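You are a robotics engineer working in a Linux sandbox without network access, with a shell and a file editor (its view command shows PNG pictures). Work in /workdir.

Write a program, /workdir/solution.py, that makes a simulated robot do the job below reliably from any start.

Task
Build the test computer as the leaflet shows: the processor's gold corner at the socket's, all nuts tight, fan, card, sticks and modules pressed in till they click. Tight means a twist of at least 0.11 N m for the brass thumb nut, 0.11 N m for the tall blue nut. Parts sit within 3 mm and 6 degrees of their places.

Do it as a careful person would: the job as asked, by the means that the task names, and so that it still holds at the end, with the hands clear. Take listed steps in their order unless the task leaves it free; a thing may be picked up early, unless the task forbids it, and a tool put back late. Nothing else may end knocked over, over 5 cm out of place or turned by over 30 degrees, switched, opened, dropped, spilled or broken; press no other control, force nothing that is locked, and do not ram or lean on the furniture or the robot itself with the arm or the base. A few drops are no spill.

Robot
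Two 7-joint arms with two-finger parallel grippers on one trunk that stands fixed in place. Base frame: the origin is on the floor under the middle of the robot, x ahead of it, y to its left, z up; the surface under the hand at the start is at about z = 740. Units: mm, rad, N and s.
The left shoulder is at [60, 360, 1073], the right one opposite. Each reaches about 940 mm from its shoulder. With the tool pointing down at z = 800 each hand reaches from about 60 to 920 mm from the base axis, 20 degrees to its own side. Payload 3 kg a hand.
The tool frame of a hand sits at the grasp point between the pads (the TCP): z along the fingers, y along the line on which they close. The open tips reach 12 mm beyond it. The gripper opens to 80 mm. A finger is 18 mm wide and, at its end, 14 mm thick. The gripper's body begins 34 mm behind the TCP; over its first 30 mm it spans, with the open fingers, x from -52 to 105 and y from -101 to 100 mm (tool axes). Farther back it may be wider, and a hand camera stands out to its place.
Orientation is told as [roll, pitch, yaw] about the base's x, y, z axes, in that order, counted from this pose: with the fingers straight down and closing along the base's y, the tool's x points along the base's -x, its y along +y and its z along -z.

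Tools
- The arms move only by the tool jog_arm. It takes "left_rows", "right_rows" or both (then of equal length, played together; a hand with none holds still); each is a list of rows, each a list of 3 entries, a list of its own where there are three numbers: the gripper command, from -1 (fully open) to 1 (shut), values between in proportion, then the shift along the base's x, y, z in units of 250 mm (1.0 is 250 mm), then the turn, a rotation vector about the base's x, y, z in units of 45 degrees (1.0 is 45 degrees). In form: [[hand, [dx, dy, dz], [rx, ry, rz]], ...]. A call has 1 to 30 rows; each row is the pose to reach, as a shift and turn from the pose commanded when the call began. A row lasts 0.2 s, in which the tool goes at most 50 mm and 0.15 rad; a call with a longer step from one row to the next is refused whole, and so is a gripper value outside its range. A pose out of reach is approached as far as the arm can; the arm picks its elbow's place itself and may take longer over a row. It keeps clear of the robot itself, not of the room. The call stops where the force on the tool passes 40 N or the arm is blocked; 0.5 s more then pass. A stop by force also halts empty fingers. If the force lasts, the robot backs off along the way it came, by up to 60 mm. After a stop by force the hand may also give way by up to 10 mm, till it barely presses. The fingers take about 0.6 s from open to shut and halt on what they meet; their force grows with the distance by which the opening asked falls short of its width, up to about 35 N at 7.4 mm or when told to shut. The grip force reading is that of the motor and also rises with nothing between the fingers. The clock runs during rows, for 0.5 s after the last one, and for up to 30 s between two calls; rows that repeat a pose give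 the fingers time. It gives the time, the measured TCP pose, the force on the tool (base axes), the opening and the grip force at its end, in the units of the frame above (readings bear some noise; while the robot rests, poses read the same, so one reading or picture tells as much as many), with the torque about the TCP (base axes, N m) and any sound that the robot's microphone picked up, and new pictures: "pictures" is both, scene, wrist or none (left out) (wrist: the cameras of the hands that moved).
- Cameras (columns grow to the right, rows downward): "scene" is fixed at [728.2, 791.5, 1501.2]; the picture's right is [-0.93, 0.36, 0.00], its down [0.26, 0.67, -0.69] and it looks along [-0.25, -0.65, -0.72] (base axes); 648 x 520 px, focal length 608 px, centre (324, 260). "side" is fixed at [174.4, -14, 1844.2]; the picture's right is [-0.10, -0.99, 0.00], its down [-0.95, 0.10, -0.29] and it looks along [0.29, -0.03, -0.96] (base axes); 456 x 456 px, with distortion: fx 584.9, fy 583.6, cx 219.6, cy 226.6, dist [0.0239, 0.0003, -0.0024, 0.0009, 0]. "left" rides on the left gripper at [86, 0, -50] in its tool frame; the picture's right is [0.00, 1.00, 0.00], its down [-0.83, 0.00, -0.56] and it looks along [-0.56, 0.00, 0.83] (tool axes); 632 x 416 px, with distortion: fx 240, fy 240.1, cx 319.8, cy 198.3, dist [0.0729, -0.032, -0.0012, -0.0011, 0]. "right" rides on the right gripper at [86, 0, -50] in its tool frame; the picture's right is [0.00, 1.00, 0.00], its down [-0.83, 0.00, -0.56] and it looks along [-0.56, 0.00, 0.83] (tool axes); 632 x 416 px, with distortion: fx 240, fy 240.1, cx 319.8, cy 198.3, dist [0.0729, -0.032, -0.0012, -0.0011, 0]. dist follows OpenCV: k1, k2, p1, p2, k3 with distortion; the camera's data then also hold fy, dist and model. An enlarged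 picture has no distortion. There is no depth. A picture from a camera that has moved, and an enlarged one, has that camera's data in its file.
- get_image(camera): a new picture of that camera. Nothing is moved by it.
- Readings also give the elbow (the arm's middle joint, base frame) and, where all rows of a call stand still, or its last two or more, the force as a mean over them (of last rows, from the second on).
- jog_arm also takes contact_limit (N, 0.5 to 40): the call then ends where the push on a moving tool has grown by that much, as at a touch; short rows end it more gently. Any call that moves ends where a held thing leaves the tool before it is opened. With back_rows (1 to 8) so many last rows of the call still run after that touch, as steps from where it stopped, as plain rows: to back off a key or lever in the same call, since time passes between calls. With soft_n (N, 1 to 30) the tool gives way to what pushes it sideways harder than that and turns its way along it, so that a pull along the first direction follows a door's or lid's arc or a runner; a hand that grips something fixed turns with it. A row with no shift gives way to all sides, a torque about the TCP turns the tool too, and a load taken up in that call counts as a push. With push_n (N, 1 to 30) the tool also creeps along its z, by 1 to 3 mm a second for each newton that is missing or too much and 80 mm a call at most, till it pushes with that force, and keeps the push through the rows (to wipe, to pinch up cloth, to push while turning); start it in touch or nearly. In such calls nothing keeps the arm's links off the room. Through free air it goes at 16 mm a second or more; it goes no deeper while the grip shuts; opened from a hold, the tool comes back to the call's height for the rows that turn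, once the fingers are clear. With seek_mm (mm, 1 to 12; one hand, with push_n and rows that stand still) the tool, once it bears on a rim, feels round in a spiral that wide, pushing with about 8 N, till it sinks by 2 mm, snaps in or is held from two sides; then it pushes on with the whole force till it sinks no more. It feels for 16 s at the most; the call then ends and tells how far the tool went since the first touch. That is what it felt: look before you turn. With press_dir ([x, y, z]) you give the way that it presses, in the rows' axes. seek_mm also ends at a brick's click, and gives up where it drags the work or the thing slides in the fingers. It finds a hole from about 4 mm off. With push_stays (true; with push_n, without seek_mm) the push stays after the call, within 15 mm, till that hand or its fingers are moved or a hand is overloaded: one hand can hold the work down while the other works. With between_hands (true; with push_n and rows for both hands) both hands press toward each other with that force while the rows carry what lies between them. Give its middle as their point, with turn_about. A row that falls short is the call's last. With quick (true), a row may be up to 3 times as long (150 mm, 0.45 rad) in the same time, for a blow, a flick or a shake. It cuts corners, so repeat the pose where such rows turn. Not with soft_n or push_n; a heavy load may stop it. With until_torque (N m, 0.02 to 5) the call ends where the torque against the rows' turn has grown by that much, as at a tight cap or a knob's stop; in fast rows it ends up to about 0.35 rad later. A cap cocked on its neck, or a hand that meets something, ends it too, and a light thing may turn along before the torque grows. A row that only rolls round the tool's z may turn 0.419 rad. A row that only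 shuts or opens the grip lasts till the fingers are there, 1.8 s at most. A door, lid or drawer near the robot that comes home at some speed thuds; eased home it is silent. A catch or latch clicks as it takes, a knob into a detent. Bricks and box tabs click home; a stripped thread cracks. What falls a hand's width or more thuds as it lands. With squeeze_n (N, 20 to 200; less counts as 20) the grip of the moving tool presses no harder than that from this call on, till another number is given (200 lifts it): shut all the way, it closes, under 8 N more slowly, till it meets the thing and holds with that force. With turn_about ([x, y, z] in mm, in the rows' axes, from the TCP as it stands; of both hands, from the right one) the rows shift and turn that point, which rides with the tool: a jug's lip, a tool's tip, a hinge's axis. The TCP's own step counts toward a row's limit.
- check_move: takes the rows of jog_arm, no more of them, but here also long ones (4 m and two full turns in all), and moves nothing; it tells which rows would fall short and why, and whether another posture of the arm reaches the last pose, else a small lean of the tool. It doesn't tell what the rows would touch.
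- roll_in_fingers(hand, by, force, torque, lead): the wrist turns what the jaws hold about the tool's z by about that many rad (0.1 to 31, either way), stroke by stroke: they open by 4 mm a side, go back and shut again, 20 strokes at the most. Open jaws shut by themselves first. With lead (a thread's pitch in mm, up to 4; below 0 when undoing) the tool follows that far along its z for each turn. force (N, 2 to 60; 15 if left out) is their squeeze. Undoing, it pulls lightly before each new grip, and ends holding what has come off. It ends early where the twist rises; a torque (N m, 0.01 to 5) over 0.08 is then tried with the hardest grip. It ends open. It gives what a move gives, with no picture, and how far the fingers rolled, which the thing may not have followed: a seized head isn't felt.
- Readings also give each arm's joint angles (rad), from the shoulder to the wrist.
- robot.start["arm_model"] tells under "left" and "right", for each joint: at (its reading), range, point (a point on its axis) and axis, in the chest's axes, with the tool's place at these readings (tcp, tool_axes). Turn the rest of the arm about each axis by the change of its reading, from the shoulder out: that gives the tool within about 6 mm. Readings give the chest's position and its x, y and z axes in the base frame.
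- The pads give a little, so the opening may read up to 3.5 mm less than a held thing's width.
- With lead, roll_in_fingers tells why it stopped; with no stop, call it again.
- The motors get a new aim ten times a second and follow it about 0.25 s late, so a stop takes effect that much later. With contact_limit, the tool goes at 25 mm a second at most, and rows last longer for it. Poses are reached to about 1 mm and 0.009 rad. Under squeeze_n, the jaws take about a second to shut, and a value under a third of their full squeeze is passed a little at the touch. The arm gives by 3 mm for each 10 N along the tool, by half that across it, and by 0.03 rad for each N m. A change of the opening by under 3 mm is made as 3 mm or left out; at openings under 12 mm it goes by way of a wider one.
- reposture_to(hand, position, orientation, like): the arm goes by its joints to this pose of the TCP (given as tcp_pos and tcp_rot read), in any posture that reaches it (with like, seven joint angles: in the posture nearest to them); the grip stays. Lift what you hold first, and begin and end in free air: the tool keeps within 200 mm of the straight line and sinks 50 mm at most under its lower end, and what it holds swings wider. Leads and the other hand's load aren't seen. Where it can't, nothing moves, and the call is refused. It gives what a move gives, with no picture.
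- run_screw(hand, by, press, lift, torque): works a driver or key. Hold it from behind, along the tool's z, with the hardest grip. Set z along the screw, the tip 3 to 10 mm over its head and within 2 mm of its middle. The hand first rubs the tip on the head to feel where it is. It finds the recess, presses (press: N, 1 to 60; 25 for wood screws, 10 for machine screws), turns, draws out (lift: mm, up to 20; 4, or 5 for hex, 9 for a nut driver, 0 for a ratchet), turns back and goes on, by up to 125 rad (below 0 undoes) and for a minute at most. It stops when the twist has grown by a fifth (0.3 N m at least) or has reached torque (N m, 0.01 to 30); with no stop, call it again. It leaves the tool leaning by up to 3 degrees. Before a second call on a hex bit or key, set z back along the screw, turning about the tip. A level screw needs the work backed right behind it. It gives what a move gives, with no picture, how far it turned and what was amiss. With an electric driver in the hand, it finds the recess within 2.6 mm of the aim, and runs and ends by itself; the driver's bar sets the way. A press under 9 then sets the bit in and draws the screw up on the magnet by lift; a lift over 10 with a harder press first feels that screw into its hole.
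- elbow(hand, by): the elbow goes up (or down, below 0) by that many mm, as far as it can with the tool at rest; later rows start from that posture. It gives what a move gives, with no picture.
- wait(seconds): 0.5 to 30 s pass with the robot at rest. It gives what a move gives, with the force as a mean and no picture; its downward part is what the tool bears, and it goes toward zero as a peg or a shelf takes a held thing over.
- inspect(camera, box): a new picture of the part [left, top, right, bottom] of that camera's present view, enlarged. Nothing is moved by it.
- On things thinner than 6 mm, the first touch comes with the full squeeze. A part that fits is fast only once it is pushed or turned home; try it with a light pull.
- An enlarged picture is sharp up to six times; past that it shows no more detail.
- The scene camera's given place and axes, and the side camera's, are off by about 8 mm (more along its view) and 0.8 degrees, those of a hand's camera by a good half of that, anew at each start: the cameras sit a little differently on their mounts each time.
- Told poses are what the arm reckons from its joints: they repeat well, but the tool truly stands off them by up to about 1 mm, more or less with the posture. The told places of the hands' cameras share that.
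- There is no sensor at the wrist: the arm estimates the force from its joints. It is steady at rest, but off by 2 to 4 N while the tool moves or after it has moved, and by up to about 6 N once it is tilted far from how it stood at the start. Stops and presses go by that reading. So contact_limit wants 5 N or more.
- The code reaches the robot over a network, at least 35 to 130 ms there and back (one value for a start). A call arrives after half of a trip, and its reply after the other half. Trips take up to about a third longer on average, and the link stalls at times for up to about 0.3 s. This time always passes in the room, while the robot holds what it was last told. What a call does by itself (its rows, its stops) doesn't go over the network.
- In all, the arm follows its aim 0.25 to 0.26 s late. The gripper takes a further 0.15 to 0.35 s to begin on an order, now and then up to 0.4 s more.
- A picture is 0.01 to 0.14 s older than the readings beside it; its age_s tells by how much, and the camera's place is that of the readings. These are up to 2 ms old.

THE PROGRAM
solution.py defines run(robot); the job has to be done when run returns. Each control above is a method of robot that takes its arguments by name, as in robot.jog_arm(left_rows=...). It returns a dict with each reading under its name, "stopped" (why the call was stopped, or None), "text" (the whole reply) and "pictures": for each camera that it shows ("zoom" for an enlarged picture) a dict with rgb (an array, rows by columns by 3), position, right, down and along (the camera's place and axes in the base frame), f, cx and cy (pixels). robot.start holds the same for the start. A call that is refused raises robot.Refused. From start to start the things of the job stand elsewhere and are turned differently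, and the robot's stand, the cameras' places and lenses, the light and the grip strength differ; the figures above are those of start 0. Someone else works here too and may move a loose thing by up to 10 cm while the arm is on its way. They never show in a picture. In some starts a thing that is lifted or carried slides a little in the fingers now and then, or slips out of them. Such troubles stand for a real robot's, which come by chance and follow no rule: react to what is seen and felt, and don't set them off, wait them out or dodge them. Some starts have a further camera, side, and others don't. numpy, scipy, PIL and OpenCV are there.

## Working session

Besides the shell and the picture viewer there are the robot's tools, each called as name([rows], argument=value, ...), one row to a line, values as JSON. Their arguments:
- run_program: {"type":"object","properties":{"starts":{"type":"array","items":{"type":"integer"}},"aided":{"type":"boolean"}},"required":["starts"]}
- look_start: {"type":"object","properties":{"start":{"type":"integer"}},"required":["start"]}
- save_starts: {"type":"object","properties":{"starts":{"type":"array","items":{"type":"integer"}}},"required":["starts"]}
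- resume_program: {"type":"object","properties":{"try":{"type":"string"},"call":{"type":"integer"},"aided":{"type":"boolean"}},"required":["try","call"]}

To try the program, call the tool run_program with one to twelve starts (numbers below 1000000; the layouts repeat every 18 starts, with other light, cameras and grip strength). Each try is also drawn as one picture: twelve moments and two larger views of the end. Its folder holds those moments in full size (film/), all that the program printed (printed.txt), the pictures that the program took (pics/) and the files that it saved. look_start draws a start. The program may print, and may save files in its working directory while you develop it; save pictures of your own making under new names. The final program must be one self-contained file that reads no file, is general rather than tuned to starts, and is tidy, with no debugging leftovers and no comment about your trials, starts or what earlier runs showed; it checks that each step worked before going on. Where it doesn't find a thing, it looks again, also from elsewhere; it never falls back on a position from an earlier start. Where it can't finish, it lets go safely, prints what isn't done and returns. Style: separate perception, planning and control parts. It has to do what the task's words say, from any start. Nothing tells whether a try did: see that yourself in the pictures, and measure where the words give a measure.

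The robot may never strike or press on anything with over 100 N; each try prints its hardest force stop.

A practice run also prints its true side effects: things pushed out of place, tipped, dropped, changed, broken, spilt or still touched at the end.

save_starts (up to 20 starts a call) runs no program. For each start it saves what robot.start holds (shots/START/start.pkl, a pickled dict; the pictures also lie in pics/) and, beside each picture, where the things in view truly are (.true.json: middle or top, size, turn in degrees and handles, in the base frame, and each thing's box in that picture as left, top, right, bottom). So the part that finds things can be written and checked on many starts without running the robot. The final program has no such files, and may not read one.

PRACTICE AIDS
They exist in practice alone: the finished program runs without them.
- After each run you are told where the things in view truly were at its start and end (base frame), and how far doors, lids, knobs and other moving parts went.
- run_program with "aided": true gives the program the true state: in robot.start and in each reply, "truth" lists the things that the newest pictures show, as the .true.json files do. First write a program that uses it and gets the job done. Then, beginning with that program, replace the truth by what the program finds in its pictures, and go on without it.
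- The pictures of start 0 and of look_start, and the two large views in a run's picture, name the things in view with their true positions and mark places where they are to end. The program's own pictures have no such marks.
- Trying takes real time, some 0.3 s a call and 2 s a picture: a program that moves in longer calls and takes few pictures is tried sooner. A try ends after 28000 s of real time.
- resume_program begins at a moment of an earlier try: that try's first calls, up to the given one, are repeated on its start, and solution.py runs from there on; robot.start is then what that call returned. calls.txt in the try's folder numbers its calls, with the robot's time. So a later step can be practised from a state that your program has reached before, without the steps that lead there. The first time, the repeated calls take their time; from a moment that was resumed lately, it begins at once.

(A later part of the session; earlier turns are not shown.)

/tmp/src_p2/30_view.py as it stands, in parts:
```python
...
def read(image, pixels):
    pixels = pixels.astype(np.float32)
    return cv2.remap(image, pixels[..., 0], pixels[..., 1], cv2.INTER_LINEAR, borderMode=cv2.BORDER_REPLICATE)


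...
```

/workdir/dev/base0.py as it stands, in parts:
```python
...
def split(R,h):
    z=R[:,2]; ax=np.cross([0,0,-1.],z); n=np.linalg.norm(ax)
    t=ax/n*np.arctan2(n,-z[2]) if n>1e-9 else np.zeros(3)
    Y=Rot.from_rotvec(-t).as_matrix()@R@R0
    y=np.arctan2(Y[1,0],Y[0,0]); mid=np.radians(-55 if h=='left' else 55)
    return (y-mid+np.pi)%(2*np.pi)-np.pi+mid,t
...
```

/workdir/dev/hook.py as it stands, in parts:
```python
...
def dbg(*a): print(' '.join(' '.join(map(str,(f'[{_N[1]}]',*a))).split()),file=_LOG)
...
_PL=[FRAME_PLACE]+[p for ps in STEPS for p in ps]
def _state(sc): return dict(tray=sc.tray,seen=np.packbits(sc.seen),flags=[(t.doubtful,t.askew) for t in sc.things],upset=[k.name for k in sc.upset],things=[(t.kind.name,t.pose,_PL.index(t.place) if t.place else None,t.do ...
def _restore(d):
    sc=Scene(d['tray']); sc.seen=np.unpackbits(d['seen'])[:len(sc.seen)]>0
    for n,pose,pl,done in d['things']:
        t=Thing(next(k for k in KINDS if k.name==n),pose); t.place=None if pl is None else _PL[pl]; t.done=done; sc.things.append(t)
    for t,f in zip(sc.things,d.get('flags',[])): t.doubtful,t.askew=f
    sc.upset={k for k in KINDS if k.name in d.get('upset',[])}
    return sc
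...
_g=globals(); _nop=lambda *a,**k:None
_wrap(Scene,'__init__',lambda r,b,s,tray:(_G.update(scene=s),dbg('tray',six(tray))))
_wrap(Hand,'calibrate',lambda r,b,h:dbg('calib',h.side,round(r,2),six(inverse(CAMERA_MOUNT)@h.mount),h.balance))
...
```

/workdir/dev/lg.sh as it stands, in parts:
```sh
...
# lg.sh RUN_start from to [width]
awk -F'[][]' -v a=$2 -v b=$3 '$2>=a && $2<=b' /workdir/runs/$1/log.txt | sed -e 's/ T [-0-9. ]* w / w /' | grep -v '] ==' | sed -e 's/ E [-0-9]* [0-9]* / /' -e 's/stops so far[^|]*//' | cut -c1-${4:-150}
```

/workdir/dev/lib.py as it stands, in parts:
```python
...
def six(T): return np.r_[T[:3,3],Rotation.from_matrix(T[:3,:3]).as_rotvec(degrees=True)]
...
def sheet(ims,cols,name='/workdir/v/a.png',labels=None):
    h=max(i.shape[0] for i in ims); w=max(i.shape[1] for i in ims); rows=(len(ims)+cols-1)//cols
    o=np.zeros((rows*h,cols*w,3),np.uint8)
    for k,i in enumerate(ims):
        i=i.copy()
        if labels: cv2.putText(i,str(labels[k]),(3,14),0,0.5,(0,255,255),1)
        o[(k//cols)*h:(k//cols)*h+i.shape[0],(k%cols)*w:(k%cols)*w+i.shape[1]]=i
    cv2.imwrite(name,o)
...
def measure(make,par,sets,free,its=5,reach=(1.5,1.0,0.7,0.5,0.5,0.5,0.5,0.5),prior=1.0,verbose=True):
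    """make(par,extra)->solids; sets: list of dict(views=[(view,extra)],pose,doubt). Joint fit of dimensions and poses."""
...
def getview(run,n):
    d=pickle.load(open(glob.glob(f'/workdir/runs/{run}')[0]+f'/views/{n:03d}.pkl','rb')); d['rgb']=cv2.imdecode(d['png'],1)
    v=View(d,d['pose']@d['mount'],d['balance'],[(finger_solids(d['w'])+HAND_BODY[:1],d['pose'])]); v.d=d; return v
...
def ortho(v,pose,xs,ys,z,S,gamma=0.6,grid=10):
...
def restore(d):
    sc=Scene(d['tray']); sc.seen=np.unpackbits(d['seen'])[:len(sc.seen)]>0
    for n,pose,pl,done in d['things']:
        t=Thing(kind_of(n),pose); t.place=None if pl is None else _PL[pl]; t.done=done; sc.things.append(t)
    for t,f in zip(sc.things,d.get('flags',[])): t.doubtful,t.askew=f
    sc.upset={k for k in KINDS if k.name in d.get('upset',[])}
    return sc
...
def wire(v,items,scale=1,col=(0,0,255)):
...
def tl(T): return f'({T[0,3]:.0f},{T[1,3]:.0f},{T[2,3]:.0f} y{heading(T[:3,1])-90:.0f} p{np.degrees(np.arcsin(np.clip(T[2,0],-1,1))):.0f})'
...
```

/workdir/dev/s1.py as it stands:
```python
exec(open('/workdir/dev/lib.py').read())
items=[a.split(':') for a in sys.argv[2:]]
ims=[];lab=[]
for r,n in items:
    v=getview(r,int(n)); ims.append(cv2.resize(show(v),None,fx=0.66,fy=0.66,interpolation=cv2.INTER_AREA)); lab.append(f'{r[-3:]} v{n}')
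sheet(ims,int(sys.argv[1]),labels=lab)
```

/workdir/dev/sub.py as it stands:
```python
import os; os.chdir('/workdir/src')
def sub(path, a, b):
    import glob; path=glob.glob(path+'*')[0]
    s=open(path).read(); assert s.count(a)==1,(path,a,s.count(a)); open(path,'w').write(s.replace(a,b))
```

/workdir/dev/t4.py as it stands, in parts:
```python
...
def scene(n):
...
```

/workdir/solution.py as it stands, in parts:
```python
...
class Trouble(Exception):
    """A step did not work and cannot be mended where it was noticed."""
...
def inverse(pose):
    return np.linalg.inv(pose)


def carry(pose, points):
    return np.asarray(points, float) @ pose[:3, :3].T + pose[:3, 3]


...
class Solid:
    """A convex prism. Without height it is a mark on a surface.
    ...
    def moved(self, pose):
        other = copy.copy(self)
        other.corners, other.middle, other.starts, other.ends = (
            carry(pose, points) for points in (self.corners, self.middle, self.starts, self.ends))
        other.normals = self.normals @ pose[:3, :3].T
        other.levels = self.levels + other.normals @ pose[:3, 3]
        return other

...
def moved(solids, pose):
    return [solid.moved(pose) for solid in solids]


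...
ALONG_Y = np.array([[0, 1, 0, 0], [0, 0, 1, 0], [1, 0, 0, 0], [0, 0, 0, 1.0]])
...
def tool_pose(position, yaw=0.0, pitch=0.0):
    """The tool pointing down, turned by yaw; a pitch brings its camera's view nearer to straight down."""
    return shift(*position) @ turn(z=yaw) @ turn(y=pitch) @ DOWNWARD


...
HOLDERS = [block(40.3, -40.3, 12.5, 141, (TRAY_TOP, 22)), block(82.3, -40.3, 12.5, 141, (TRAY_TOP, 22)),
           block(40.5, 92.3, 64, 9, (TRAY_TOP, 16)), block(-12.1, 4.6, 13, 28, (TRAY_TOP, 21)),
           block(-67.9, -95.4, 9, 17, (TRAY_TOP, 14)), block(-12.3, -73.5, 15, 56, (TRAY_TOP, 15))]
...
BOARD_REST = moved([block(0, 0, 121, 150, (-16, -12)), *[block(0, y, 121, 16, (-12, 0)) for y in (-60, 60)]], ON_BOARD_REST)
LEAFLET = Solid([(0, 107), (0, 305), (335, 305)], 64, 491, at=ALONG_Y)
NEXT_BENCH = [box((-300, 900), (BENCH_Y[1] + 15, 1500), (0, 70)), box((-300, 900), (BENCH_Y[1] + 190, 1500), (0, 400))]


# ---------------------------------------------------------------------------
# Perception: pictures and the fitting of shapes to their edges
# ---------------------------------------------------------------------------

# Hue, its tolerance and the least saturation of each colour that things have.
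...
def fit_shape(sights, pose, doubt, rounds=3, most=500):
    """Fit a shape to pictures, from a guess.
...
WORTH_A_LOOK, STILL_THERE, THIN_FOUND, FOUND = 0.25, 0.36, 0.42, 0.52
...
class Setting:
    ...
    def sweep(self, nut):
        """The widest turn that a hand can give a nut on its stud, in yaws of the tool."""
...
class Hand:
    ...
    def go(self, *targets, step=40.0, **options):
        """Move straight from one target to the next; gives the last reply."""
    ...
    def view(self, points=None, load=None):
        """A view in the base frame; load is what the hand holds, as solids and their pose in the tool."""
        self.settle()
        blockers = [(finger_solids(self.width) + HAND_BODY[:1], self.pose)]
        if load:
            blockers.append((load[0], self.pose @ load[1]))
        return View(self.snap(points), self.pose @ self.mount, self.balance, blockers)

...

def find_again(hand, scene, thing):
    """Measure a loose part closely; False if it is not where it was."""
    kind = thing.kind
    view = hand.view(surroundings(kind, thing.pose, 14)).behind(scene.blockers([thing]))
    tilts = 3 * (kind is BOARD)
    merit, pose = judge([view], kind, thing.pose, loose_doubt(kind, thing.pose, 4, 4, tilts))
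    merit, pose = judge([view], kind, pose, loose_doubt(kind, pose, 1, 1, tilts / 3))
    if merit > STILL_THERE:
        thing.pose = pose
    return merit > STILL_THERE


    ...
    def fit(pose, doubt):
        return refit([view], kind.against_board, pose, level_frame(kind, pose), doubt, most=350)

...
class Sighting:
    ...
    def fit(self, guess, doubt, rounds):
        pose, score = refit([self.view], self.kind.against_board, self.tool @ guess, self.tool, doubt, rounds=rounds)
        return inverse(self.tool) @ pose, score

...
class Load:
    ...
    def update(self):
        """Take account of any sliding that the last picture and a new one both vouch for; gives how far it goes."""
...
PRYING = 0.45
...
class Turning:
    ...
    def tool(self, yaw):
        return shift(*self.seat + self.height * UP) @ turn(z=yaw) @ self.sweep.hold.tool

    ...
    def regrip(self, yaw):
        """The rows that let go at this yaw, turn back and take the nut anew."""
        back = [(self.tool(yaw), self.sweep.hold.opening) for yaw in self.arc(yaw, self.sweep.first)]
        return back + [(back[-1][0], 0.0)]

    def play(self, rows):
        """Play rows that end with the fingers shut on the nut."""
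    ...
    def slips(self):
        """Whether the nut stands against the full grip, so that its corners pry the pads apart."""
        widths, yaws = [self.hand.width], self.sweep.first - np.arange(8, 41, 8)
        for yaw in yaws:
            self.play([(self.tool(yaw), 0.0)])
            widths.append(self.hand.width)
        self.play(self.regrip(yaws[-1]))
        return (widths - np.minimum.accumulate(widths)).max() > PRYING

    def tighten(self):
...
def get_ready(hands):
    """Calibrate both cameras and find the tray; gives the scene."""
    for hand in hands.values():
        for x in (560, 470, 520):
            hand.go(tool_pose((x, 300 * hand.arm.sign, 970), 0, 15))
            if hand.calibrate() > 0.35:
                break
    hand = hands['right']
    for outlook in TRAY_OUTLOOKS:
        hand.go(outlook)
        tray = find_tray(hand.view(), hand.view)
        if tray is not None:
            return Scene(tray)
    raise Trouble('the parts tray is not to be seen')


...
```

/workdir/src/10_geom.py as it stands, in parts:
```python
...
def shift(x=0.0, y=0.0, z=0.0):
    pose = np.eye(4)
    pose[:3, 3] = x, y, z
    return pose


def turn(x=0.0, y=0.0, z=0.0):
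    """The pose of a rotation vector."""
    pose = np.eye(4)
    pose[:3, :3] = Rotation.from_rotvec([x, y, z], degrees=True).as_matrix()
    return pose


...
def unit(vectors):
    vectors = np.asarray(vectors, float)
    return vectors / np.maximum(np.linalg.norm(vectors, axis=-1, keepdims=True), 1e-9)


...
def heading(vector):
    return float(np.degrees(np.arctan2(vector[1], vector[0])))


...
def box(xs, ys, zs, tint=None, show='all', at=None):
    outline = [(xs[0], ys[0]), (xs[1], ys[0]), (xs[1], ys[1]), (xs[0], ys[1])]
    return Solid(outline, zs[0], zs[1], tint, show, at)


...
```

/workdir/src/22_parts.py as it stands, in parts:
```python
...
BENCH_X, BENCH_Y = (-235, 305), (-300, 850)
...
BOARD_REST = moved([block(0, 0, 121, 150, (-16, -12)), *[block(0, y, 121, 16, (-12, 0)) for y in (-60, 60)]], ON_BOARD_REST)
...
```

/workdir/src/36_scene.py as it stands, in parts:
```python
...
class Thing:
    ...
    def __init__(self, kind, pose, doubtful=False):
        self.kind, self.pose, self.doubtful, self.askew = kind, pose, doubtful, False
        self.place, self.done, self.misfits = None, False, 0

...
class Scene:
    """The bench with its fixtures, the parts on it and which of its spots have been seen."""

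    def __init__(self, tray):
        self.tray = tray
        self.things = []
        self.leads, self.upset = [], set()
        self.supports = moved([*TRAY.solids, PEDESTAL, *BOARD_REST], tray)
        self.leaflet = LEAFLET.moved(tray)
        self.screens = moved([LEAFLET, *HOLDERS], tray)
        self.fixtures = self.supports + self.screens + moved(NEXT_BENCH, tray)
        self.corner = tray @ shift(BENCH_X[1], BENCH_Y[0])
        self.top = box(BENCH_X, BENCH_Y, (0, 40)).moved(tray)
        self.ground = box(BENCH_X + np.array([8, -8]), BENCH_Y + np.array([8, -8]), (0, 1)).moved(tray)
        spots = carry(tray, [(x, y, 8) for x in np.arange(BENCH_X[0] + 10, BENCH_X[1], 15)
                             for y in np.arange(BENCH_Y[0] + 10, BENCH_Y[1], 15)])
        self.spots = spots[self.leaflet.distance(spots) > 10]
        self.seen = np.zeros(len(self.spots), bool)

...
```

```bash
cd /workdir && grep -h -B1 "height spacer" runs/028_*/log.txt | grep contact | awk '{o="-"; if($0~/TOUCH/)o="T"; if($0~/passed/)o="STOP"; print $9,o}' | sort -n | tr '\n' ' '; echo; sed -n '627,632p' runs/028_start147/calls.txt | cut -c1-400; cat src/40_arm.py | sed -n 4,125p; cat src/42_clear.py | sed -n 4,80p
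```

```text
780.1 - 780.1 - 780.1 - 780.2 - 780.2 - 780.2 - 780.2 T 780.2 T 780.3 - 780.3 - 780.3 STOP 780.4 - 780.4 - 780.4 - 780.4 - 780.4 T 780.5 - 780.6 - 780.6 T 780.7 - 780.7 T 780.7 T 780.7 T 780.8 - 780.9 - 780.9 STOP 780.9 STOP 780.9 T 780.9 T 781.1 - 781.3 T 781.5 - 781.5 T 781.7 T 781.7 T 781.8 - 781.8 - 781.8 T 782.1 T 782.2 T 782.3 T 782.6 - 782.8 - 783.9 T 784.3 - 784.4 - 785.5 - 800.3 T 
627 1348.1 s wait
628 1348.1 s inspect
629 1349.2 s jog_arm
630 1351.5 s jog_arm
631 1357.0 s jog_arm
632 1358.2 s wait

WRIST = 207.0


class Arm:
    """One arm's kinematics, from the model that the robot gives."""

    def __init__(self, start, side):
        model = start['arm_model'][side]
        chest = np.array(start['chest position'], float)
        self.sign = 1 if side == 'left' else -1
        self.rest = np.array(model['at'], float)
        self.limits = np.array(model['range'], float)
        self.points = np.array(model['point'], float) + chest
        self.axes = unit(model['axis'])
        self.tool = shift(*(model['tcp'] + chest))
        self.tool[:3, :3] = Rotation.from_matrix(np.array(model['tool_axes']).T).as_matrix()
        self.strains = {}

    def forward(self, joints):
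        """The tool's pose, and each joint's point and axis."""
        turns = Rotation.from_rotvec(self.axes * (joints - self.rest)[:, None]).as_matrix()
        rotation, offset = np.eye(3), np.zeros(3)
        points, axes = np.empty((7, 3)), np.empty((7, 3))
        for k in range(7):
            points[k], axes[k] = rotation @ self.points[k] + offset, rotation @ self.axes[k]
            rotation = rotation @ turns[k]
            offset = points[k] - rotation @ self.points[k]
        pose = shift(*offset)
        pose[:3, :3] = rotation
        return pose @ self.tool, points, axes

    def spare(self, joints):
        return np.minimum(joints - self.limits[:, 0], self.limits[:, 1] - joints)

    def reach(self, joints, target, rounds=3, upright=0.0):
        """The nearest joints that put the tool at the target, kept off their limits.

        upright draws the elbow upward, or else into line with a wrist that is nearly straight.
        """
        joints = np.array(joints, float)
        for _ in range(rounds):
            pose, points, axes = self.forward(joints)
            error = np.r_[(target[:3, 3] - pose[:3, 3]) / 400, np.radians(turn_between(pose, target))]
            rates = np.hstack([np.cross(axes, pose[:3, 3] - points) / 400, axes]).T
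            wish, free = np.zeros(7), np.ones(7)
            wish[[2, 4]] = -upright * joints[[2, 4]] * (1, 2.5 * ramp(joints[5], 0.9, 0.4))
            for _ in range(2):
                used = rates * free
                step = wish * free + used.T @ np.linalg.solve(used @ used.T + 1e-4 * np.eye(6), error - used @ wish)
                stuck = self.spare(joints + step) < np.minimum(0.15, self.spare(joints))
                if not stuck.any():
                    break
                free[stuck] = 0
            joints += step / max(1.0, np.abs(step).max() / 0.4)
        return joints

    def wrist(self, pose):
        """The way from the shoulder to the wrist."""
        return pose[:3, 3] - WRIST * pose[:3, 2] - self.points[0]

    def twist(self, pose):
        """About how far a pose turns the last joint from the middle of its range."""
        return wrap(heading(pose[:3, 1]) - 90 - heading(self.wrist(pose)) + 45 * self.sign)

    def yaw_and_lean(self, pose):
        """An orientation as a yaw within the wrist's range, then a lean as a rotation vector."""
        lean = aligning(-UP, pose[:3, 2])
        yaw = heading((inverse(lean) @ pose @ DOWNWARD)[:3, 0])
        middle = heading(self.wrist(pose)) - 45 * self.sign
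        return middle + wrap(yaw - middle), turn_between(np.eye(4), lean)

    def levelled(self, pose):
        """The pose without its lean, and turned no further than the wrist has to spare."""
        twist = self.twist(pose)
        return tool_pose(pose[:3, 3], self.yaw_and_lean(pose)[0] - twist + np.clip(twist, -70, 70))

    def may_reach(self, pose):
        return length(self.wrist(pose)) < 800 and self.sign * pose[1, 3] > -260 and abs(self.twist(pose)) < 152

    def posture(self, pose):
        """The joints for a pose, come to from the tool pointing down with the elbow up."""
        yaw, lean = self.yaw_and_lean(pose)
        wrist = self.wrist(pose)
        bearing = heading(wrist)
        joints = np.array([-self.sign * np.radians(bearing), 0.3, 0, 1.8, 0, 1.0, self.sign * np.radians(yaw - bearing)])
        for share in np.linspace(0, 1, 2 + int(length(lean) / 15))[length(lean) < 1:]:
            stage = shift(*self.points[0] + wrist) @ turn(*share * lean) @ turn(z=yaw) @ DOWNWARD @ shift(z=WRIST)
            joints = self.reach(joints, stage, rounds=4, upright=0.3)
        return self.reach(joints, pose, rounds=4)

    def strain(self, pose):
        """How awkward a pose is for the arm, from 0 up and infinite out of reach; and the elbow's y."""
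        key = tuple(np.round(np.r_[pose[:3, 3] / 8, pose[:3, 1] * 20, pose[:3, 2] * 20]))
        if key not in self.strains:
            joints = self.posture(pose)
            tool, points, _ = self.forward(joints)
            spare = self.spare(joints).min()
            reached = length(tool[:3, 3] - pose[:3, 3]) < 1 and spare > 0.16 and joints[3] > 0.75
            cost = (12 * max(0.0, 0.45 - spare) + 8 * max(0.0, 1.2 - joints[3]) + 2 * abs(joints[2])
                    + 4 * max(0.0, 0.5 - abs(joints[5])) * (1 + abs(joints[4])))
            self.strains[key] = cost if reached else np.inf, points[3, 1]
        return self.strains[key]

    def follow(self, joints, stops):
        """The joints all along a move through some stops, as the arm's own control would take them."""
        track = [np.array(joints, float)]
        for start, end in zip(stops, stops[1:]):
            for pose in self.way(start, end, 25, 6):
                track.append(self.reach(track[-1], pose, rounds=2))
        return np.array(track)

    def way(self, start, end, step=40.0, twist=7.0):
        """Poses from start to end, in a straight line and turning the way that the wrist can."""
        (yaw, lean), (last_yaw, last_lean) = self.yaw_and_lean(start), self.yaw_and_lean(end)
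        travel = end[:3, 3] - start[:3, 3]
        swing = np.hypot(last_yaw - yaw, length(last_lean - lean))
        count = max(1, int(np.ceil(max(length(travel) / step, swing / twist))))
        return [shift(*(start[:3, 3] + share * travel)) @ turn(*(lean + share * (last_lean - lean)))
                @ turn(z=yaw + share * (last_yaw - yaw)) @ DOWNWARD for share in np.arange(1, count + 1) / count]



# Sideways margins in mm, and what it costs to make do with each.
CROWDING = {11: 0.0, 7: 0.7, 4: 2.0, 2: 6.0, 1: 14.0}


@functools.cache
def body_skin():
    points = np.vstack([solid.skin(2.0 if solid.corners[:, 2].max() > -45 else 5.0) for solid in HAND_BODY])
    return points[(points[:, 2] > -46) | (np.arange(len(points)) % 4 == 0)]


@functools.cache
def finger_skin(*widths):
    return np.vstack([solid.skin(2.0) for width in widths for solid in finger_solids(width)])


class Relief:
    """The height of whatever stands on the bench, as a map with cells of 1 mm, and the corner of its walls."""

    def __init__(self, corner, solids, heights=np.full((740, 1400), TABLE, np.float32)):
        self.from_corner, self.origin = inverse(corner), corner[:2, 3] - (705, 40)
        self.heights = heights.copy()
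        for solid in solids:
            self.add(solid)
        self.grown = [self.heights]

    def add(self, solid):
        low = np.clip(np.floor(solid.corners.min(0)[:2] - self.origin), 0, self.heights.shape).astype(int)
        high = np.clip(np.ceil(solid.corners.max(0)[:2] - self.origin) + 1, 0, self.heights.shape).astype(int)
        x, y = np.arange(low[0], high[0])[:, None] + self.origin[0], np.arange(low[1], high[1]) + self.origin[1]
        top, bottom = np.inf, -np.inf
        for normal, level in zip(solid.normals, solid.levels):
            plane = (level - normal[0] * x - normal[1] * y) / (normal[2] or 1e-9)
            top, bottom = (np.minimum(top, plane), bottom) if normal[2] >= 0 else (top, np.maximum(bottom, plane))
        part = self.heights[low[0]:high[0], low[1]:high[1]]
        part[:] = np.where(top >= bottom, np.maximum(part, top), part)

    def cells(self, points):
        cells = np.clip(np.round(points[..., :2] - self.origin).astype(int), 0, np.array(self.heights.shape) - 1)
        return cells[..., 0], cells[..., 1]

    def under(self, points, margin):
        """The heights at these points, if all that stands there were wider by the margin."""
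        while len(self.grown) <= margin:
            shape = cv2.MORPH_RECT if len(self.grown) % 5 in (1, 3) else cv2.MORPH_CROSS
            self.grown.append(cv2.dilate(self.grown[-1], cv2.getStructuringElement(shape, (3, 3))))
        return self.grown[margin][self.cells(points)]

    def headroom(self, points, margin):
        """How far the points could sink."""
        return float((points[:, 2] - self.under(points, margin)).min())

    def hemming(self, points, margin):
        """How deep the points lie, on average, below what is within the margin of them."""
        return float(np.clip(self.under(points, margin) - points[:, 2], 0, 15).mean()) + max(0, margin - self.wall_room(points))

    def wall_room(self, points):
        local = carry(self.from_corner, points)
        return min(-local[:, 0].max(), local[:, 1].min())

    def sinking(self, tool, fingers, margin=1):
        """How far the hand could sink from a pose and still keep this margin."""
        room = self.headroom(carry(tool, fingers), margin) - 0.5
        if room < -20:
            return room
        body = carry(tool, body_skin())
        if self.wall_room(body) < 5 + margin:
            return -np.inf
        return min(room, self.headroom(body, margin + 1) - 0.4 * margin - 0.8)

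    def crowding(self, tool, fingers):
        """What the lack of room about the hand costs; infinite where the hand would touch."""
        if self.sinking(tool, fingers) < 0:
            return np.inf
        return next(cost for margin, cost in CROWDING.items() if self.sinking(tool, fingers, margin) >= 0)
```

```bash
cd /workdir && grep -H "passed its limit" runs/02[2-8]_*/log.txt | sed -e 's/runs.//; s/.log.txt//; s/stops so far[^|]*//; s/the force on the tool passed its limit//; s/(the readings.*//' | cut -c1-170; grep -n "^\[62[6-9]\]" runs/028_start147/log.txt | cut -c1-140; python3 dev/s1.py 3 028_start147:166 028_start147:167 028_start147:168
```

```text
022_start78:[124] r  2r g0 push_n=8 seek_mm=3 > 497.9 25.2 781.2 | 0.1 -3.6 90.2 | F 2 -1 1 T 0.08 0.10 0.01 w 12.5 E -248 1285 the right went: [-0.7, -1.7, -25.7] | | ro
024_start97:[102] r  11r g0 contact=6 > 651.1 -165.1 780.6 | -0.1 -0.1 0.1 | F -0 -2 -0 T 0.11 0.08 0.07 w 12.7 E -279 1270 | row 11:  at 40 N 
025_start103:[468] l  6r g27 contact=10 > 428.6 -134.7 754.9 | -0.1 41.5 -178.4 | F 1 0 -1 T -0.13 -0.03 -0.11 w 26.7 E 151 1255 | row 6:  at 40 N 
025_start103:[755] r  6r g59 contact=10 > 519.7 -492.5 755.2 | -0.3 41.8 118.9 | F 0 -4 0 T 0.38 -0.14 0.30 w 59.2 E -349 1307 | row 6:  at 40 N 
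026_start108:[379] l  24r g0  > 549.7 52.9 856.0 | -0.5 0.8 -23.5 | F -7 -1 3 T 0.60 0.01 1.06 w 26.8 E 258 1329 | row 13:  at 43 N 
026_start108:[389] TROUBLE the left hand did not arrive: stopped in row 13 (left hand):  at 43 N 
026_start108:[770] r  19r g0  > 444.3 121.3 802.9 | 0.0 -0.1 30.4 | F -2 -0 6 T 0.00 -0.09 -0.10 w 52.5 E -167 1286 | row 19:  at 49 N 
027_start109:[79] l  11r g0 contact=6 > 701.4 75.8 780.3 | -0.2 0.0 -0.2 | F -1 -2 2 T -0.12 -0.10 0.02 w 12.4 E 243 1216 | row 11:  at 40 N 
027_start109:[472] r  6r g0  > 673.6 -271.6 764.9 | 0.8 -0.4 118.1 | F 2 1 -1 T -0.03 -0.19 -0.34 w 19.2 E -332 1260 | row 2:  at 46 N 
027_start143:[82] r  12r g0 contact=6 > 751.7 -67.0 781.2 | 0.0 -0.1 0.1 | F -0 -0 -1 T -0.10 0.13 0.14 w 13.0 E -236 1166 | row 12:  at 40 N 
028_start146:[80] l  12r g0 contact=6 > 701.9 75.9 780.3 | -0.1 0.1 -15.3 | F -0 1 0 T 0.02 0.11 0.09 w 13.3 E 251 1215 | row 12:  at 40 N 
028_start147:[629] r  3r g15  > 668.9 -282.4 828.9 | -0.8 0.0 90.2 | F -0 1 -1 T -0.12 -0.07 -0.05 w 15.2 E -367 1299 | row 3:  at 47 N 
028_start147:[629] TROUBLE the right hand did not arrive: stopped in row 3 (right hand):  at 47 N 
028_start150:[80] l  12r g0 contact=6 > 651.6 25.4 780.9 | 0.1 -0.1 -30.1 | F -0 1 4 T -0.15 -0.03 0.06 w 12.6 E 236 1232 | row 12:  at 40 N 
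028_start150:[101] r  12r g0 contact=6 > 651.6 -165.8 780.9 | 0.1 0.1 0.5 | F -1 -1 0 T 0.17 -0.07 -0.15 w 13.0 E -278 1270 | row 12:  at 40 N 
586:[626] r  9r g31  > 666.2 -282.0 839.3 | -0.1 0.0 90.1 | F 1 1 0 T -0.03 0.04 -0.03 w 31.1 E -367 1304 
587:[628] again v166 memory stick True 0.69 d [ 1.5 -0.7 0. ] [0. 0. 0.1]
588:[629] r  3r g15  > 668.9 -282.4 828.9 | -0.8 0.0 90.2 | F -0 1 -1 T -0.12 -0.07 -0.05 w 15.2 E -367 1299 stops so far: 1, the hardest at
589:[629] TROUBLE the right hand did not arrive: stopped in row 3 (right hand): the force on the tool passed its limit at 47 N (the readings
```

```bash
cd /workdir && cat > dev/s2.py <<'E'
exec(open('/workdir/dev/lib.py').read())
ims=[];lab=[]
for r,n in [a.split(':') for a in sys.argv[2:]]:
    v=getview(r,int(n)); sc=restore(v.d['state']); ims.append(wire(v,[([sc.leaflet],np.eye(4))])); lab.append(f'{r[-3:]} v{n}')
sheet(ims,int(sys.argv[1]),labels=lab)
E
python3 - <<'E'
exec(open('/workdir/dev/lib.py').read())
for n in range(1,45):
    v=getview('028_start147',n)
    if v.d['tag']=='look_around': print(n,tl(v.d['pose']))
E
ls runs/028_start147/ runs/028_start147/film
```

```text
9 (530,-354,1004 y0 p22)
26 (530,-94,1003 y-0 p22)
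35 (510,137,1003 y0 p22)
38 (510,385,1003 y0 p22)
39 (699,396,1004 y-0 p22)
runs/028_start147/:
calls.txt
end.pkl
film
film.png
log.txt
pics
printed.txt
solution.py
states
views

runs/028_start147/film:
00_0s.png
01_35s.png
02_111s.png
03_156s.png
04_261s.png
05_370s.png
06_594s.png
07_820s.png
08_1018s.png
09_1196s.png
10_1479s.png
11_1646s.png
```

```bash
cd /workdir && python3 dev/s2.py 2 028_start147:9 028_start147:26
```

```text
(no output)
```

View /workdir/v/a.png

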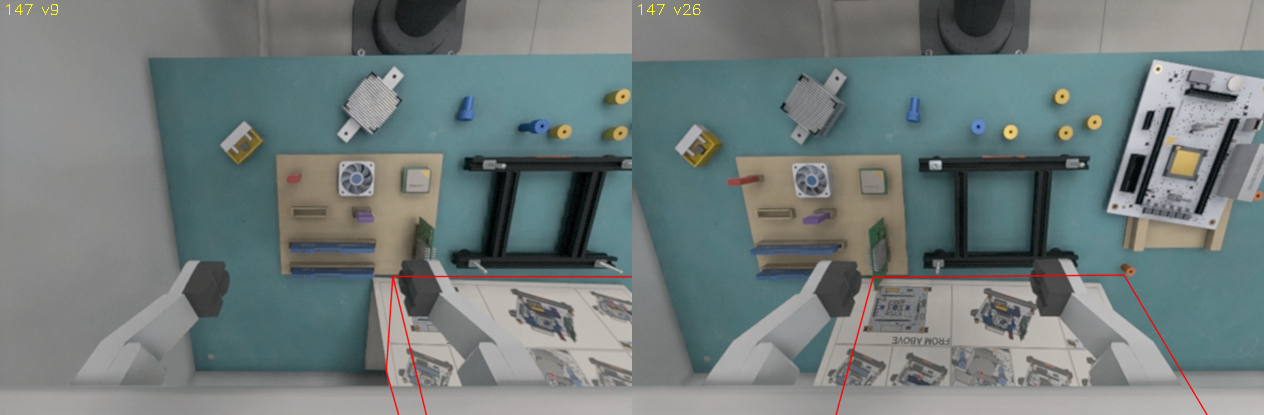

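View /workdir/runs/028_start147/film/11_1646s.png

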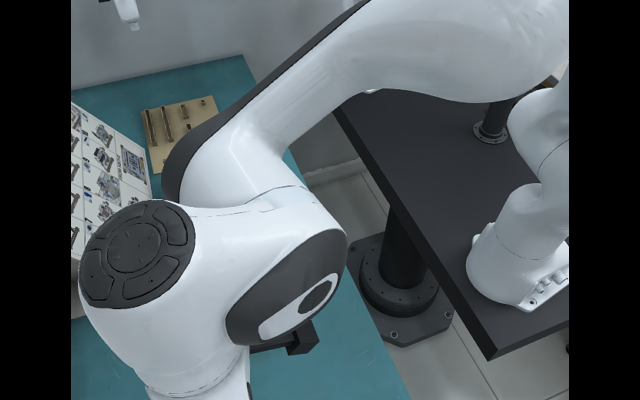

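```bash
cd /workdir && cat > dev/s3.py <<'E'
exec(open('/workdir/dev/lib.py').read())
runs={}
for f in sorted(glob.glob('/workdir/runs/02[58]_*')): runs[int(f.split('start')[1])%18]=f.split('/')[-1]
ims=[];lab=[]
# plane of the leaflet: origin at foot, u along y, v up the slope
s=unit(np.array([198,0,335.])); P=np.eye(4); P[:3,0]=s; P[:3,1]=(0,1,0); P[:3,2]=np.cross(s,(0,1,0)); P[:3,3]=(107,0,0)
for L in sorted(runs):
    vs=[v for v in (getview(runs[L],n) for n in range(8,40)) if v.d['tag']=='look_around']
    v=vs[1]; T=v.d['state']['tray']
    im=ortho(v,T@P,(-40,150),(-10,560),0,0.72,grid=0)
    for y in (64,491): cv2.line(im,(int((560-y)*.72),0),(int((560-y)*.72),108),(0,0,255))
    cv2.line(im,(0,108),(500,108),(0,0,255)); ims.append(im); lab.append(f'L{L} {heading(T[:3,0]):.1f}')
sheet(ims,3,labels=lab)
E
python3 dev/s3.py
```

```text
(no output)
```

View /workdir/v/a.png

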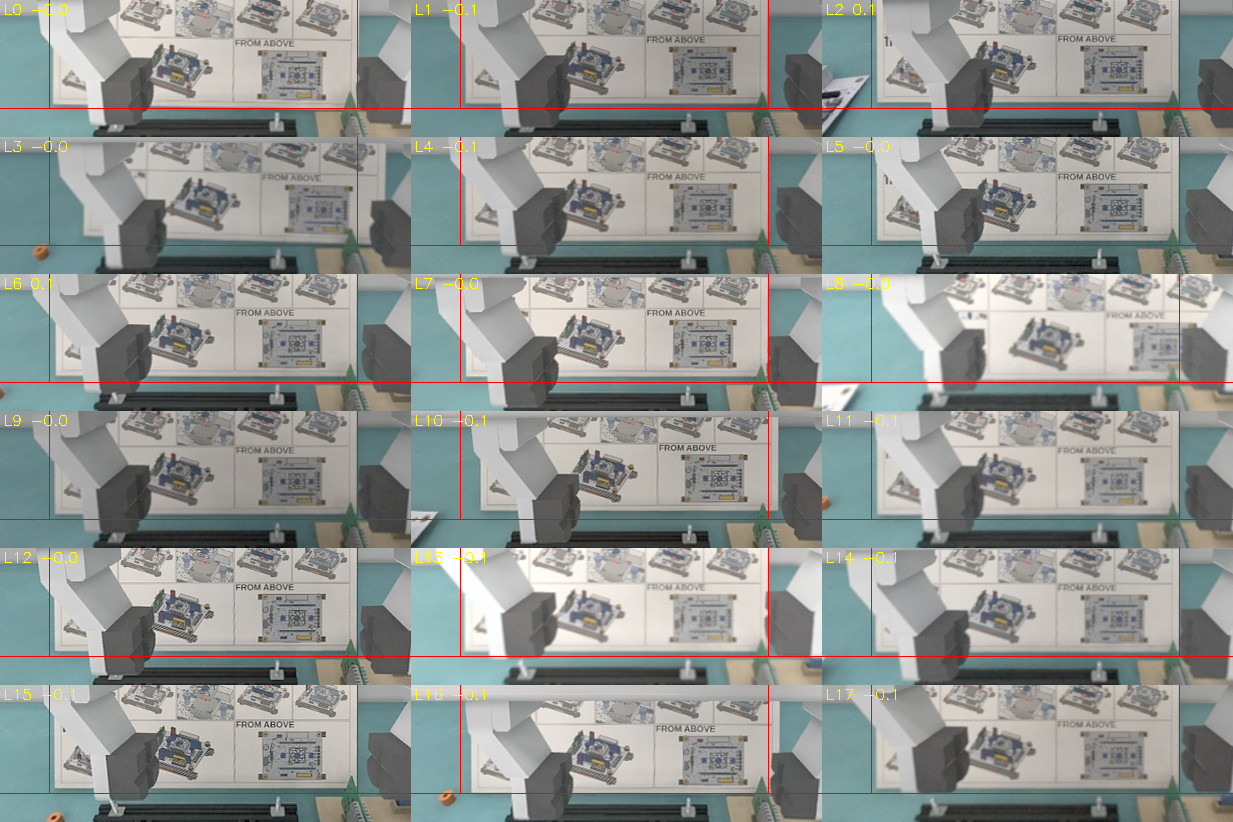

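```bash
cd /workdir && cat > dev/s4.py <<'E'
exec(open('/workdir/dev/lib.py').read())
runs={}
for f in sorted(glob.glob('/workdir/runs/02[58]_*')): runs[int(f.split('start')[1])%18]=f.split('/')[-1]
ims=[];lab=[];S=0.42
for L in sorted(runs):
    vs=[v for v in (getview(runs[L],n) for n in range(8,46)) if v.d['tag']=='look_around']
    v=vs[4]; T=v.d['state']['tray']
    im=ortho(v,T,(-260,330),(420,900),8,S,grid=0)
    for s in BOARD_REST+[box(BENCH_X,BENCH_Y,(0,1))]:
        c=s.corners[:4]; cv2.polylines(im,[np.int32(np.c_[(900-c[:,1])*S,(330-c[:,0])*S])],True,(0,0,255))
    ims.append(im); lab.append(f'L{L}')
sheet(ims,6,labels=lab)
E
python3 dev/s4.py
```

```text
(no output)
```

View /workdir/v/a.png

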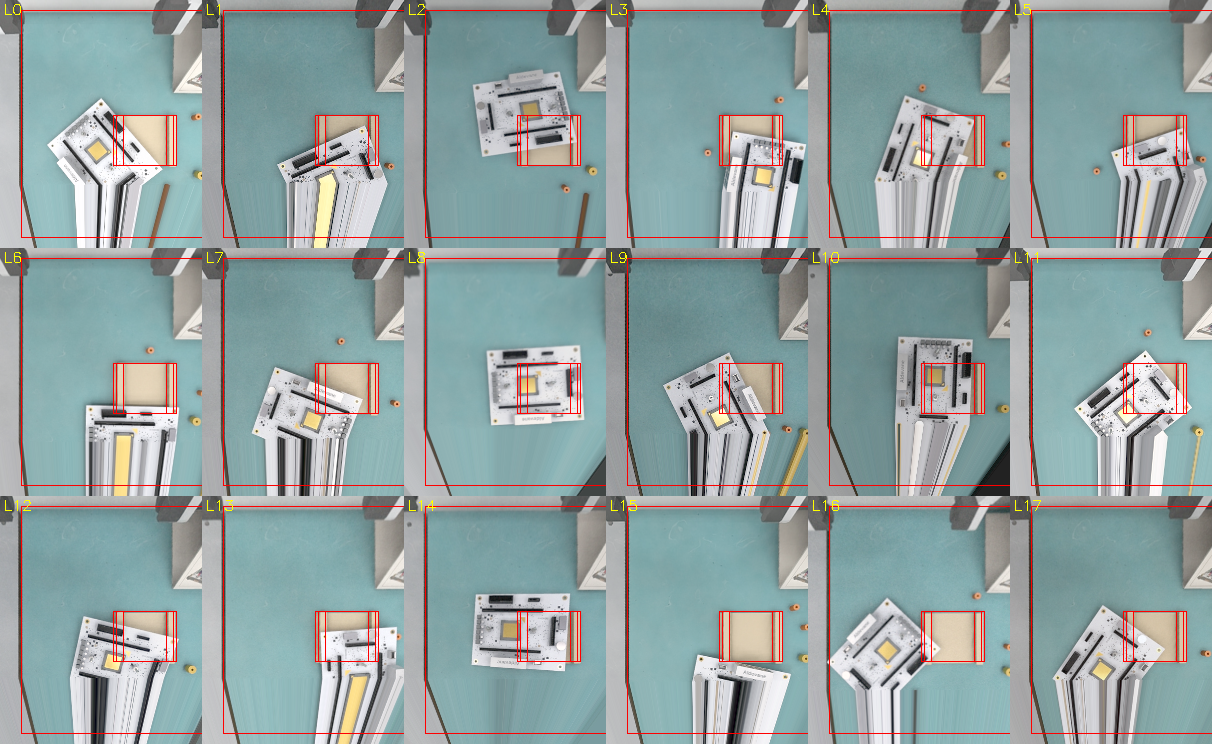

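```bash
cd /workdir && cat > dev/t11.py <<'E'
exec(open('/workdir/dev/lib.py').read())
runs={}
for f in sorted(glob.glob('/workdir/runs/02[58]_*')): runs[int(f.split('start')[1])%18]=f.split('/')[-1]
def make(p,x): return [box((p['u0'],p['u1']),(p['y0'],p['y1']),(0,0),'light',at=shift(p['x'])@turn(y=-p['a']))]
sets=[]
for L in (0,1,2,4,5,6,7):
    vs=[v for v in (getview(runs[L],n) for n in range(8,46)) if v.d['tag']=='look_around'][:5]
    sets.append(dict(views=[(v,0) for v in vs],pose=vs[0].d['state']['tray'],doubt=(0,)*6))
p=measure(make,dict(u0=9,u1=380,y0=64,y1=484,x=107,a=59.4),sets,['u0','y0','y1','x','a'],reach=(6,4,3,2,2,2),its=6,prior=0.01)
v=sets[0]['views']; T=sets[0]['pose']
sheet([wire(w[0],[(make(p,0),T)]) for w in (v[0],v[4])],2)
E
python3 dev/t11.py
```

```text
rms 0.55 u0=6.14 y0=64.83 y1=485.52 x=109.74 a=60.02
```

View /workdir/v/a.png

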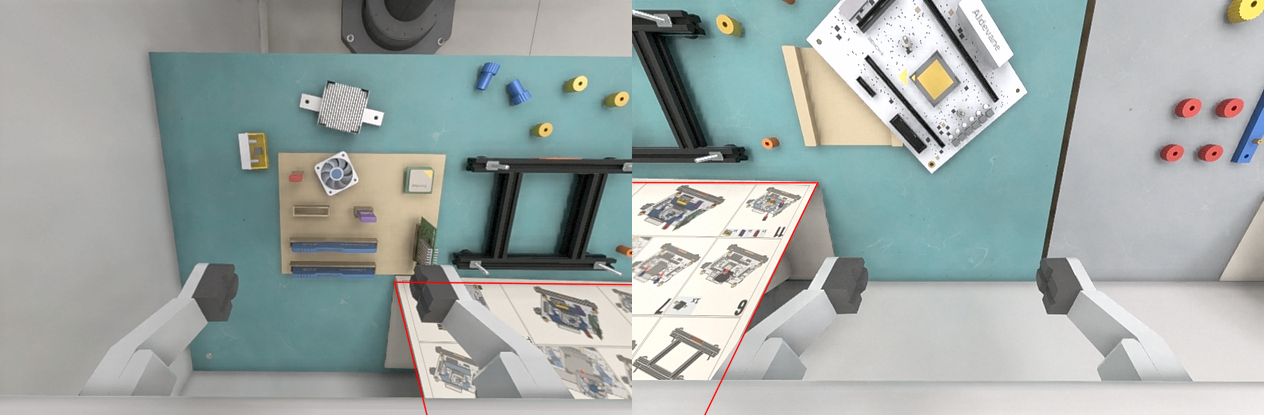

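```bash
cd /workdir && python3 - <<'E'
exec(open('/workdir/dev/sub.py').read())
sub('22','''LEAFLET = Solid([(0, 107), (0, 305), (335, 305)], 64, 491, at=ALONG_Y)
NEXT_BENCH = [box((-300, 900), (BENCH_Y[1] + 15, 1500), (0, 70)), box((-300, 900), (BENCH_Y[1] + 190, 1500), (0, 400))]
''','''NEXT_BENCH = [box((-300, 900), (BENCH_Y[1] + 15, 1500), (0, 70)), box((-300, 900), (BENCH_Y[1] + 190, 1500), (0, 400))]

# The leaflet's stand and its sheet, about the middle of their foot, which is somewhere behind the frame.
LEAFLET = Solid([(0, -3), (0, 195), (335, 195)], -214, 214, at=ALONG_Y)
LEAFLET_SHEET = box((6, 380), (-210.3, 210.3), (0, 0), 'light', at=turn(y=-60))
BEHIND_FRAME = shift(110, 275)
''')
sub('36','''    def __init__(self, tray):
        self.tray = tray
''','''    def __init__(self, tray, leaflet):
        self.tray, self.leaflet = tray, LEAFLET.moved(leaflet)
''')
sub('36','''        self.leaflet = LEAFLET.moved(tray)
        self.screens = moved([LEAFLET, *HOLDERS], tray)
''','''        self.screens = [self.leaflet] + moved(HOLDERS, tray)
''')
s=open('36_scene.py').read().rstrip()+'''


def find_leaflet(views, tray):
    """The score and the pose of the leaflet's stand."""
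    sights = [(view, [LEAFLET_SHEET]) for view in views]
    fits = [fit_shape(sights, tray @ BEHIND_FRAME @ shift(y=y), (12, 18, 0, 0, 0, 3)) for y in range(-120, 121, 24)]
    return max((fit[::-1] for fit in fits), key=leading)


'''
open('36_scene.py','w').write(s)
sub('60','''        if tray is not None:
            return Scene(tray)
    raise Trouble('the parts tray is not to be seen')
''','''        if tray is not None:
            return Scene(tray, measure_leaflet(hand, tray))
    raise Trouble('the parts tray is not to be seen')
''')
sub('60','"""Calibrate both cameras and find the tray; gives the scene."""','"""Calibrate both cameras and find the tray and the leaflet; gives the scene."""')
sub('52','''def find_again(''','''def measure_leaflet(hand, tray):
    """The pose of the leaflet's stand, from as many views as that takes."""
    views = []
    for y in (60, 330, 200, 420):
        hand.go(tool_pose(carry(tray, (-70, y, 290)), 0, 12))
        views.append(hand.view())
        score, pose = find_leaflet(views, tray)
        if len(views) > 1 and score > FOUND:
            return pose
    raise Trouble('the leaflet is not to be seen')


def find_again(''')
for f,fn in (('../dev/hook.py','_restore'),('../dev/lib.py','restore')):
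    s=open(f).read(); s=s.replace("sc=Scene(d['tray']);","sc=Scene(d['tray'],d.get('leaflet',d['tray']@BEHIND_FRAME));")
    s=s.replace("return dict(tray=sc.tray,","return dict(tray=sc.tray,leaflet=_G['leaflet'],").replace("lambda r,b,s,tray:(_G.update(scene=s),dbg('tray',six(tray)))","lambda r,b,s,tray,lf:(_G.update(scene=s,leaflet=lf),dbg('tray',six(tray),'leaflet',six(inverse(tray@BEHIND_FRAME)@lf)))")
    open(f,'w').write(s)
# proof of tightness over a wider turn
sub('54','''        widths, yaws = [self.hand.width], self.sweep.first - np.arange(8, 41, 8)
        for yaw in yaws:
            self.play([(self.tool(yaw), 0.0)])
            widths.append(self.hand.width)
        self.play(self.regrip(yaws[-1]))
        return (widths - np.minimum.accumulate(widths)).max() > PRYING
''','''        widths = [self.hand.width]
        for yaw in self.sweep.first - np.arange(8, min(self.span, 64) + 1, 8):
            self.play([(self.tool(yaw), 0.0)])
            widths.append(self.hand.width)
            if widths[-1] - min(widths) > PRYING and len(widths) > 5:
                return True
        self.play(self.regrip(yaw))
        return (widths - np.minimum.accumulate(widths)).max() > PRYING
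''')
E
cat > dev/t11.py <<'E'
exec(open('/workdir/dev/lib.py').read())
for f in sorted(glob.glob('/workdir/runs/02[58]_*')):
    r=f.split('/')[-1]
    vs=[v for v in (getview(r,n) for n in range(8,40)) if v.d['tag']=='look_around'][:2]; T=vs[0].d['state']['tray']
    s,p=find_leaflet(vs,T); print(int(r[9:])%18,round(s,2),six(inverse(T@BEHIND_FRAME)@p)[[0,1,5]].round(1),end='; ')
E
python3 dev/t11.py; grep -h -B7 "proof True" runs/028_*/log.txt | grep -E " 1r g0|proof" | awk '/proof/{print s; s=""; next}{for(i=1;i<=NF;i++) if($i=="w"){s=s" "$(i+1)"/"$(i-1)}}' | shuf -n 24 --random-source=solution.py
```

```text
10 0.97 [  4.1 -16.7   0.2]; 11 0.96 [-0.8 -0.5  0.2]; 12 0.97 [-1.1  0.2  0.1]; 13 0.94 [-1.4 -0.6  0.2]; 14 0.96 [-2.2 -0.6  0.1]; 15 0.97 [-1.5 -0.2  0. ]; 16 0.97 [ -9.  -12.4  -0.2]; 17 0.96 [-2.1 -0.1 -0. ]; 8 0.97 [ -5.2 -67.2  -0.2]; 9 0.97 [-1.3  0.   0.1]; 0 0.97 [-7.3  1.1 -0.9]; 1 0.96 [-1.   0.3  0.1]; 2 0.96 [-0.2  0.   0.1]; 3 0.96 [ -0.8 -36.1  -1.7]; 4 0.97 [-2.  -0.4  0.1]; 5 0.96 [-1.4  0.   0. ]; 6 0.98 [ 0.5 -0.1 -0. ]; 7 0.98 [-0.4  0.2  0. ]; 8 0.97 [ -5.6 -67.7  -0.2]; 10 0.98 [  4.2 -16.6  -0. ]; 15 0.97 [-1.4 -0.1  0.1]; 17 0.96 [-1.5 -0.1  0.2];  18.0/0.13 17.7/-0.10 17.0/0.01 17.0/0.25 17.7/-0.13
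 17.3/0.24 17.7/0.27 17.7/0.16 17.0/-0.30 16.7/0.12
 18.1/0.13 18.1/0.00 17.9/0.10 17.2/-0.09 17.1/0.33
 16.7/0.04 17.2/0.27 17.7/0.15 17.9/-0.06 17.6/-0.09
 17.4/0.23 18.1/0.31 18.1/0.37 17.8/0.13 17.4/0.03
 17.4/0.03 16.9/0.19 17.2/0.43 17.7/0.38 17.9/0.28
 18.2/-0.08 17.9/-0.14 17.1/-0.08 17.1/0.16 17.9/0.15
 17.7/-0.08 16.9/0.08 17.3/0.30 18.1/0.19 18.1/0.14
 17.7/0.18 18.4/0.05 18.4/0.06 18.4/-0.19 17.3/-0.22
 16.6/0.07 16.9/0.35 17.6/0.04 17.7/0.13 17.4/-0.08
 17.8/0.16 18.1/0.16 17.8/0.10 17.0/-0.11 17.0/0.29
 16.5/0.01 16.5/0.20 16.7/0.32 16.7/0.40 17.3/0.23
 17.0/0.41 17.8/0.29 18.1/0.23 18.1/0.09 17.8/0.08
 17.8/0.29 17.8/0.17 17.8/0.03 17.0/-0.06 17.0/0.02
 17.8/0.37 18.1/0.28 17.8/0.04 17.0/-0.08 17.0/0.17
 17.5/0.18 17.9/0.14 17.9/0.00 17.3/-0.07 16.7/-0.08
 17.0/0.14 17.4/0.36 17.8/0.01 18.1/0.04 17.8/-0.02
 17.9/0.30 18.1/0.25 18.1/0.00 17.7/-0.07 17.1/0.05
 16.7/0.29 17.5/0.21 17.9/0.26 17.9/0.19 17.5/0.02
 17.5/0.08 16.9/0.26 17.2/0.36 17.8/0.23 18.0/0.18
 16.7/0.22 17.5/0.21 17.9/0.08 17.5/-0.12 17.1/-0.01
 17.8/0.06 17.7/-0.01 16.9/-0.17 16.9/0.18 17.6/0.24
 17.7/0.12 18.1/0.06 18.1/0.12 17.7/-0.05 17.1/-0.01
 17.8/0.13 17.4/-0.05 16.8/0.16 17.2/0.27 17.8/0.26
```

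```bash
cd /workdir && cat runs/028_*/log.txt | grep -E " 1r g0|proof" | awk '/proof/{if($3=="False")print s; s=""; next}{for(i=1;i<=NF;i++) if($i=="w"){s=s" "$(i+1)"/"$(i-1)}}' | shuf -n 14 --random-source=solution.py; cat runs/028_*/log.txt | grep -E "proof" | awk '{n++} /True/{printf "%d ",n; n=0}'
```

```text
 17.8/0.12 17.8/0.03 17.4/0.01 17.0/0.26 17.0/0.36
 17.5/-0.06 17.5/-0.09 17.5/-0.07 17.5/-0.05 17.5/-0.09
 17.9/0.04 17.9/-0.05 17.1/-0.16 16.7/-0.01 17.1/0.22
 17.3/0.05 17.3/0.01 17.3/-0.08 17.3/-0.03 17.3/-0.06
 17.8/0.36 17.8/0.23 17.8/-0.05 17.0/-0.03 17.0/0.38
 17.8/0.12 17.8/0.23 17.8/0.05 17.0/-0.19 17.0/0.44
 17.8/0.09 17.8/0.07 17.0/-0.10 16.6/0.26 17.0/0.20
 17.8/0.03 17.8/0.07 17.4/-0.05 17.0/-0.02 17.0/0.48
 16.9/0.02 16.9/-0.10 16.9/0.18 16.9/0.31 16.9/0.20
 17.8/0.16 17.8/-0.10 17.4/0.02 17.0/0.02 17.0/0.17
 10.6/-0.02 17.1/-0.06 17.1/-0.15 17.1/-0.01 17.1/0.04 17.1/-0.05
 17.9/0.18 17.9/-0.02 17.9/-0.07 17.1/-0.11 17.1/0.12
 18.1/0.16 18.1/-0.04 17.8/0.06 17.1/0.01 17.2/0.41
 18.0/0.00 18.0/-0.13 18.0/-0.03 18.0/-0.21 18.0/-0.03
```

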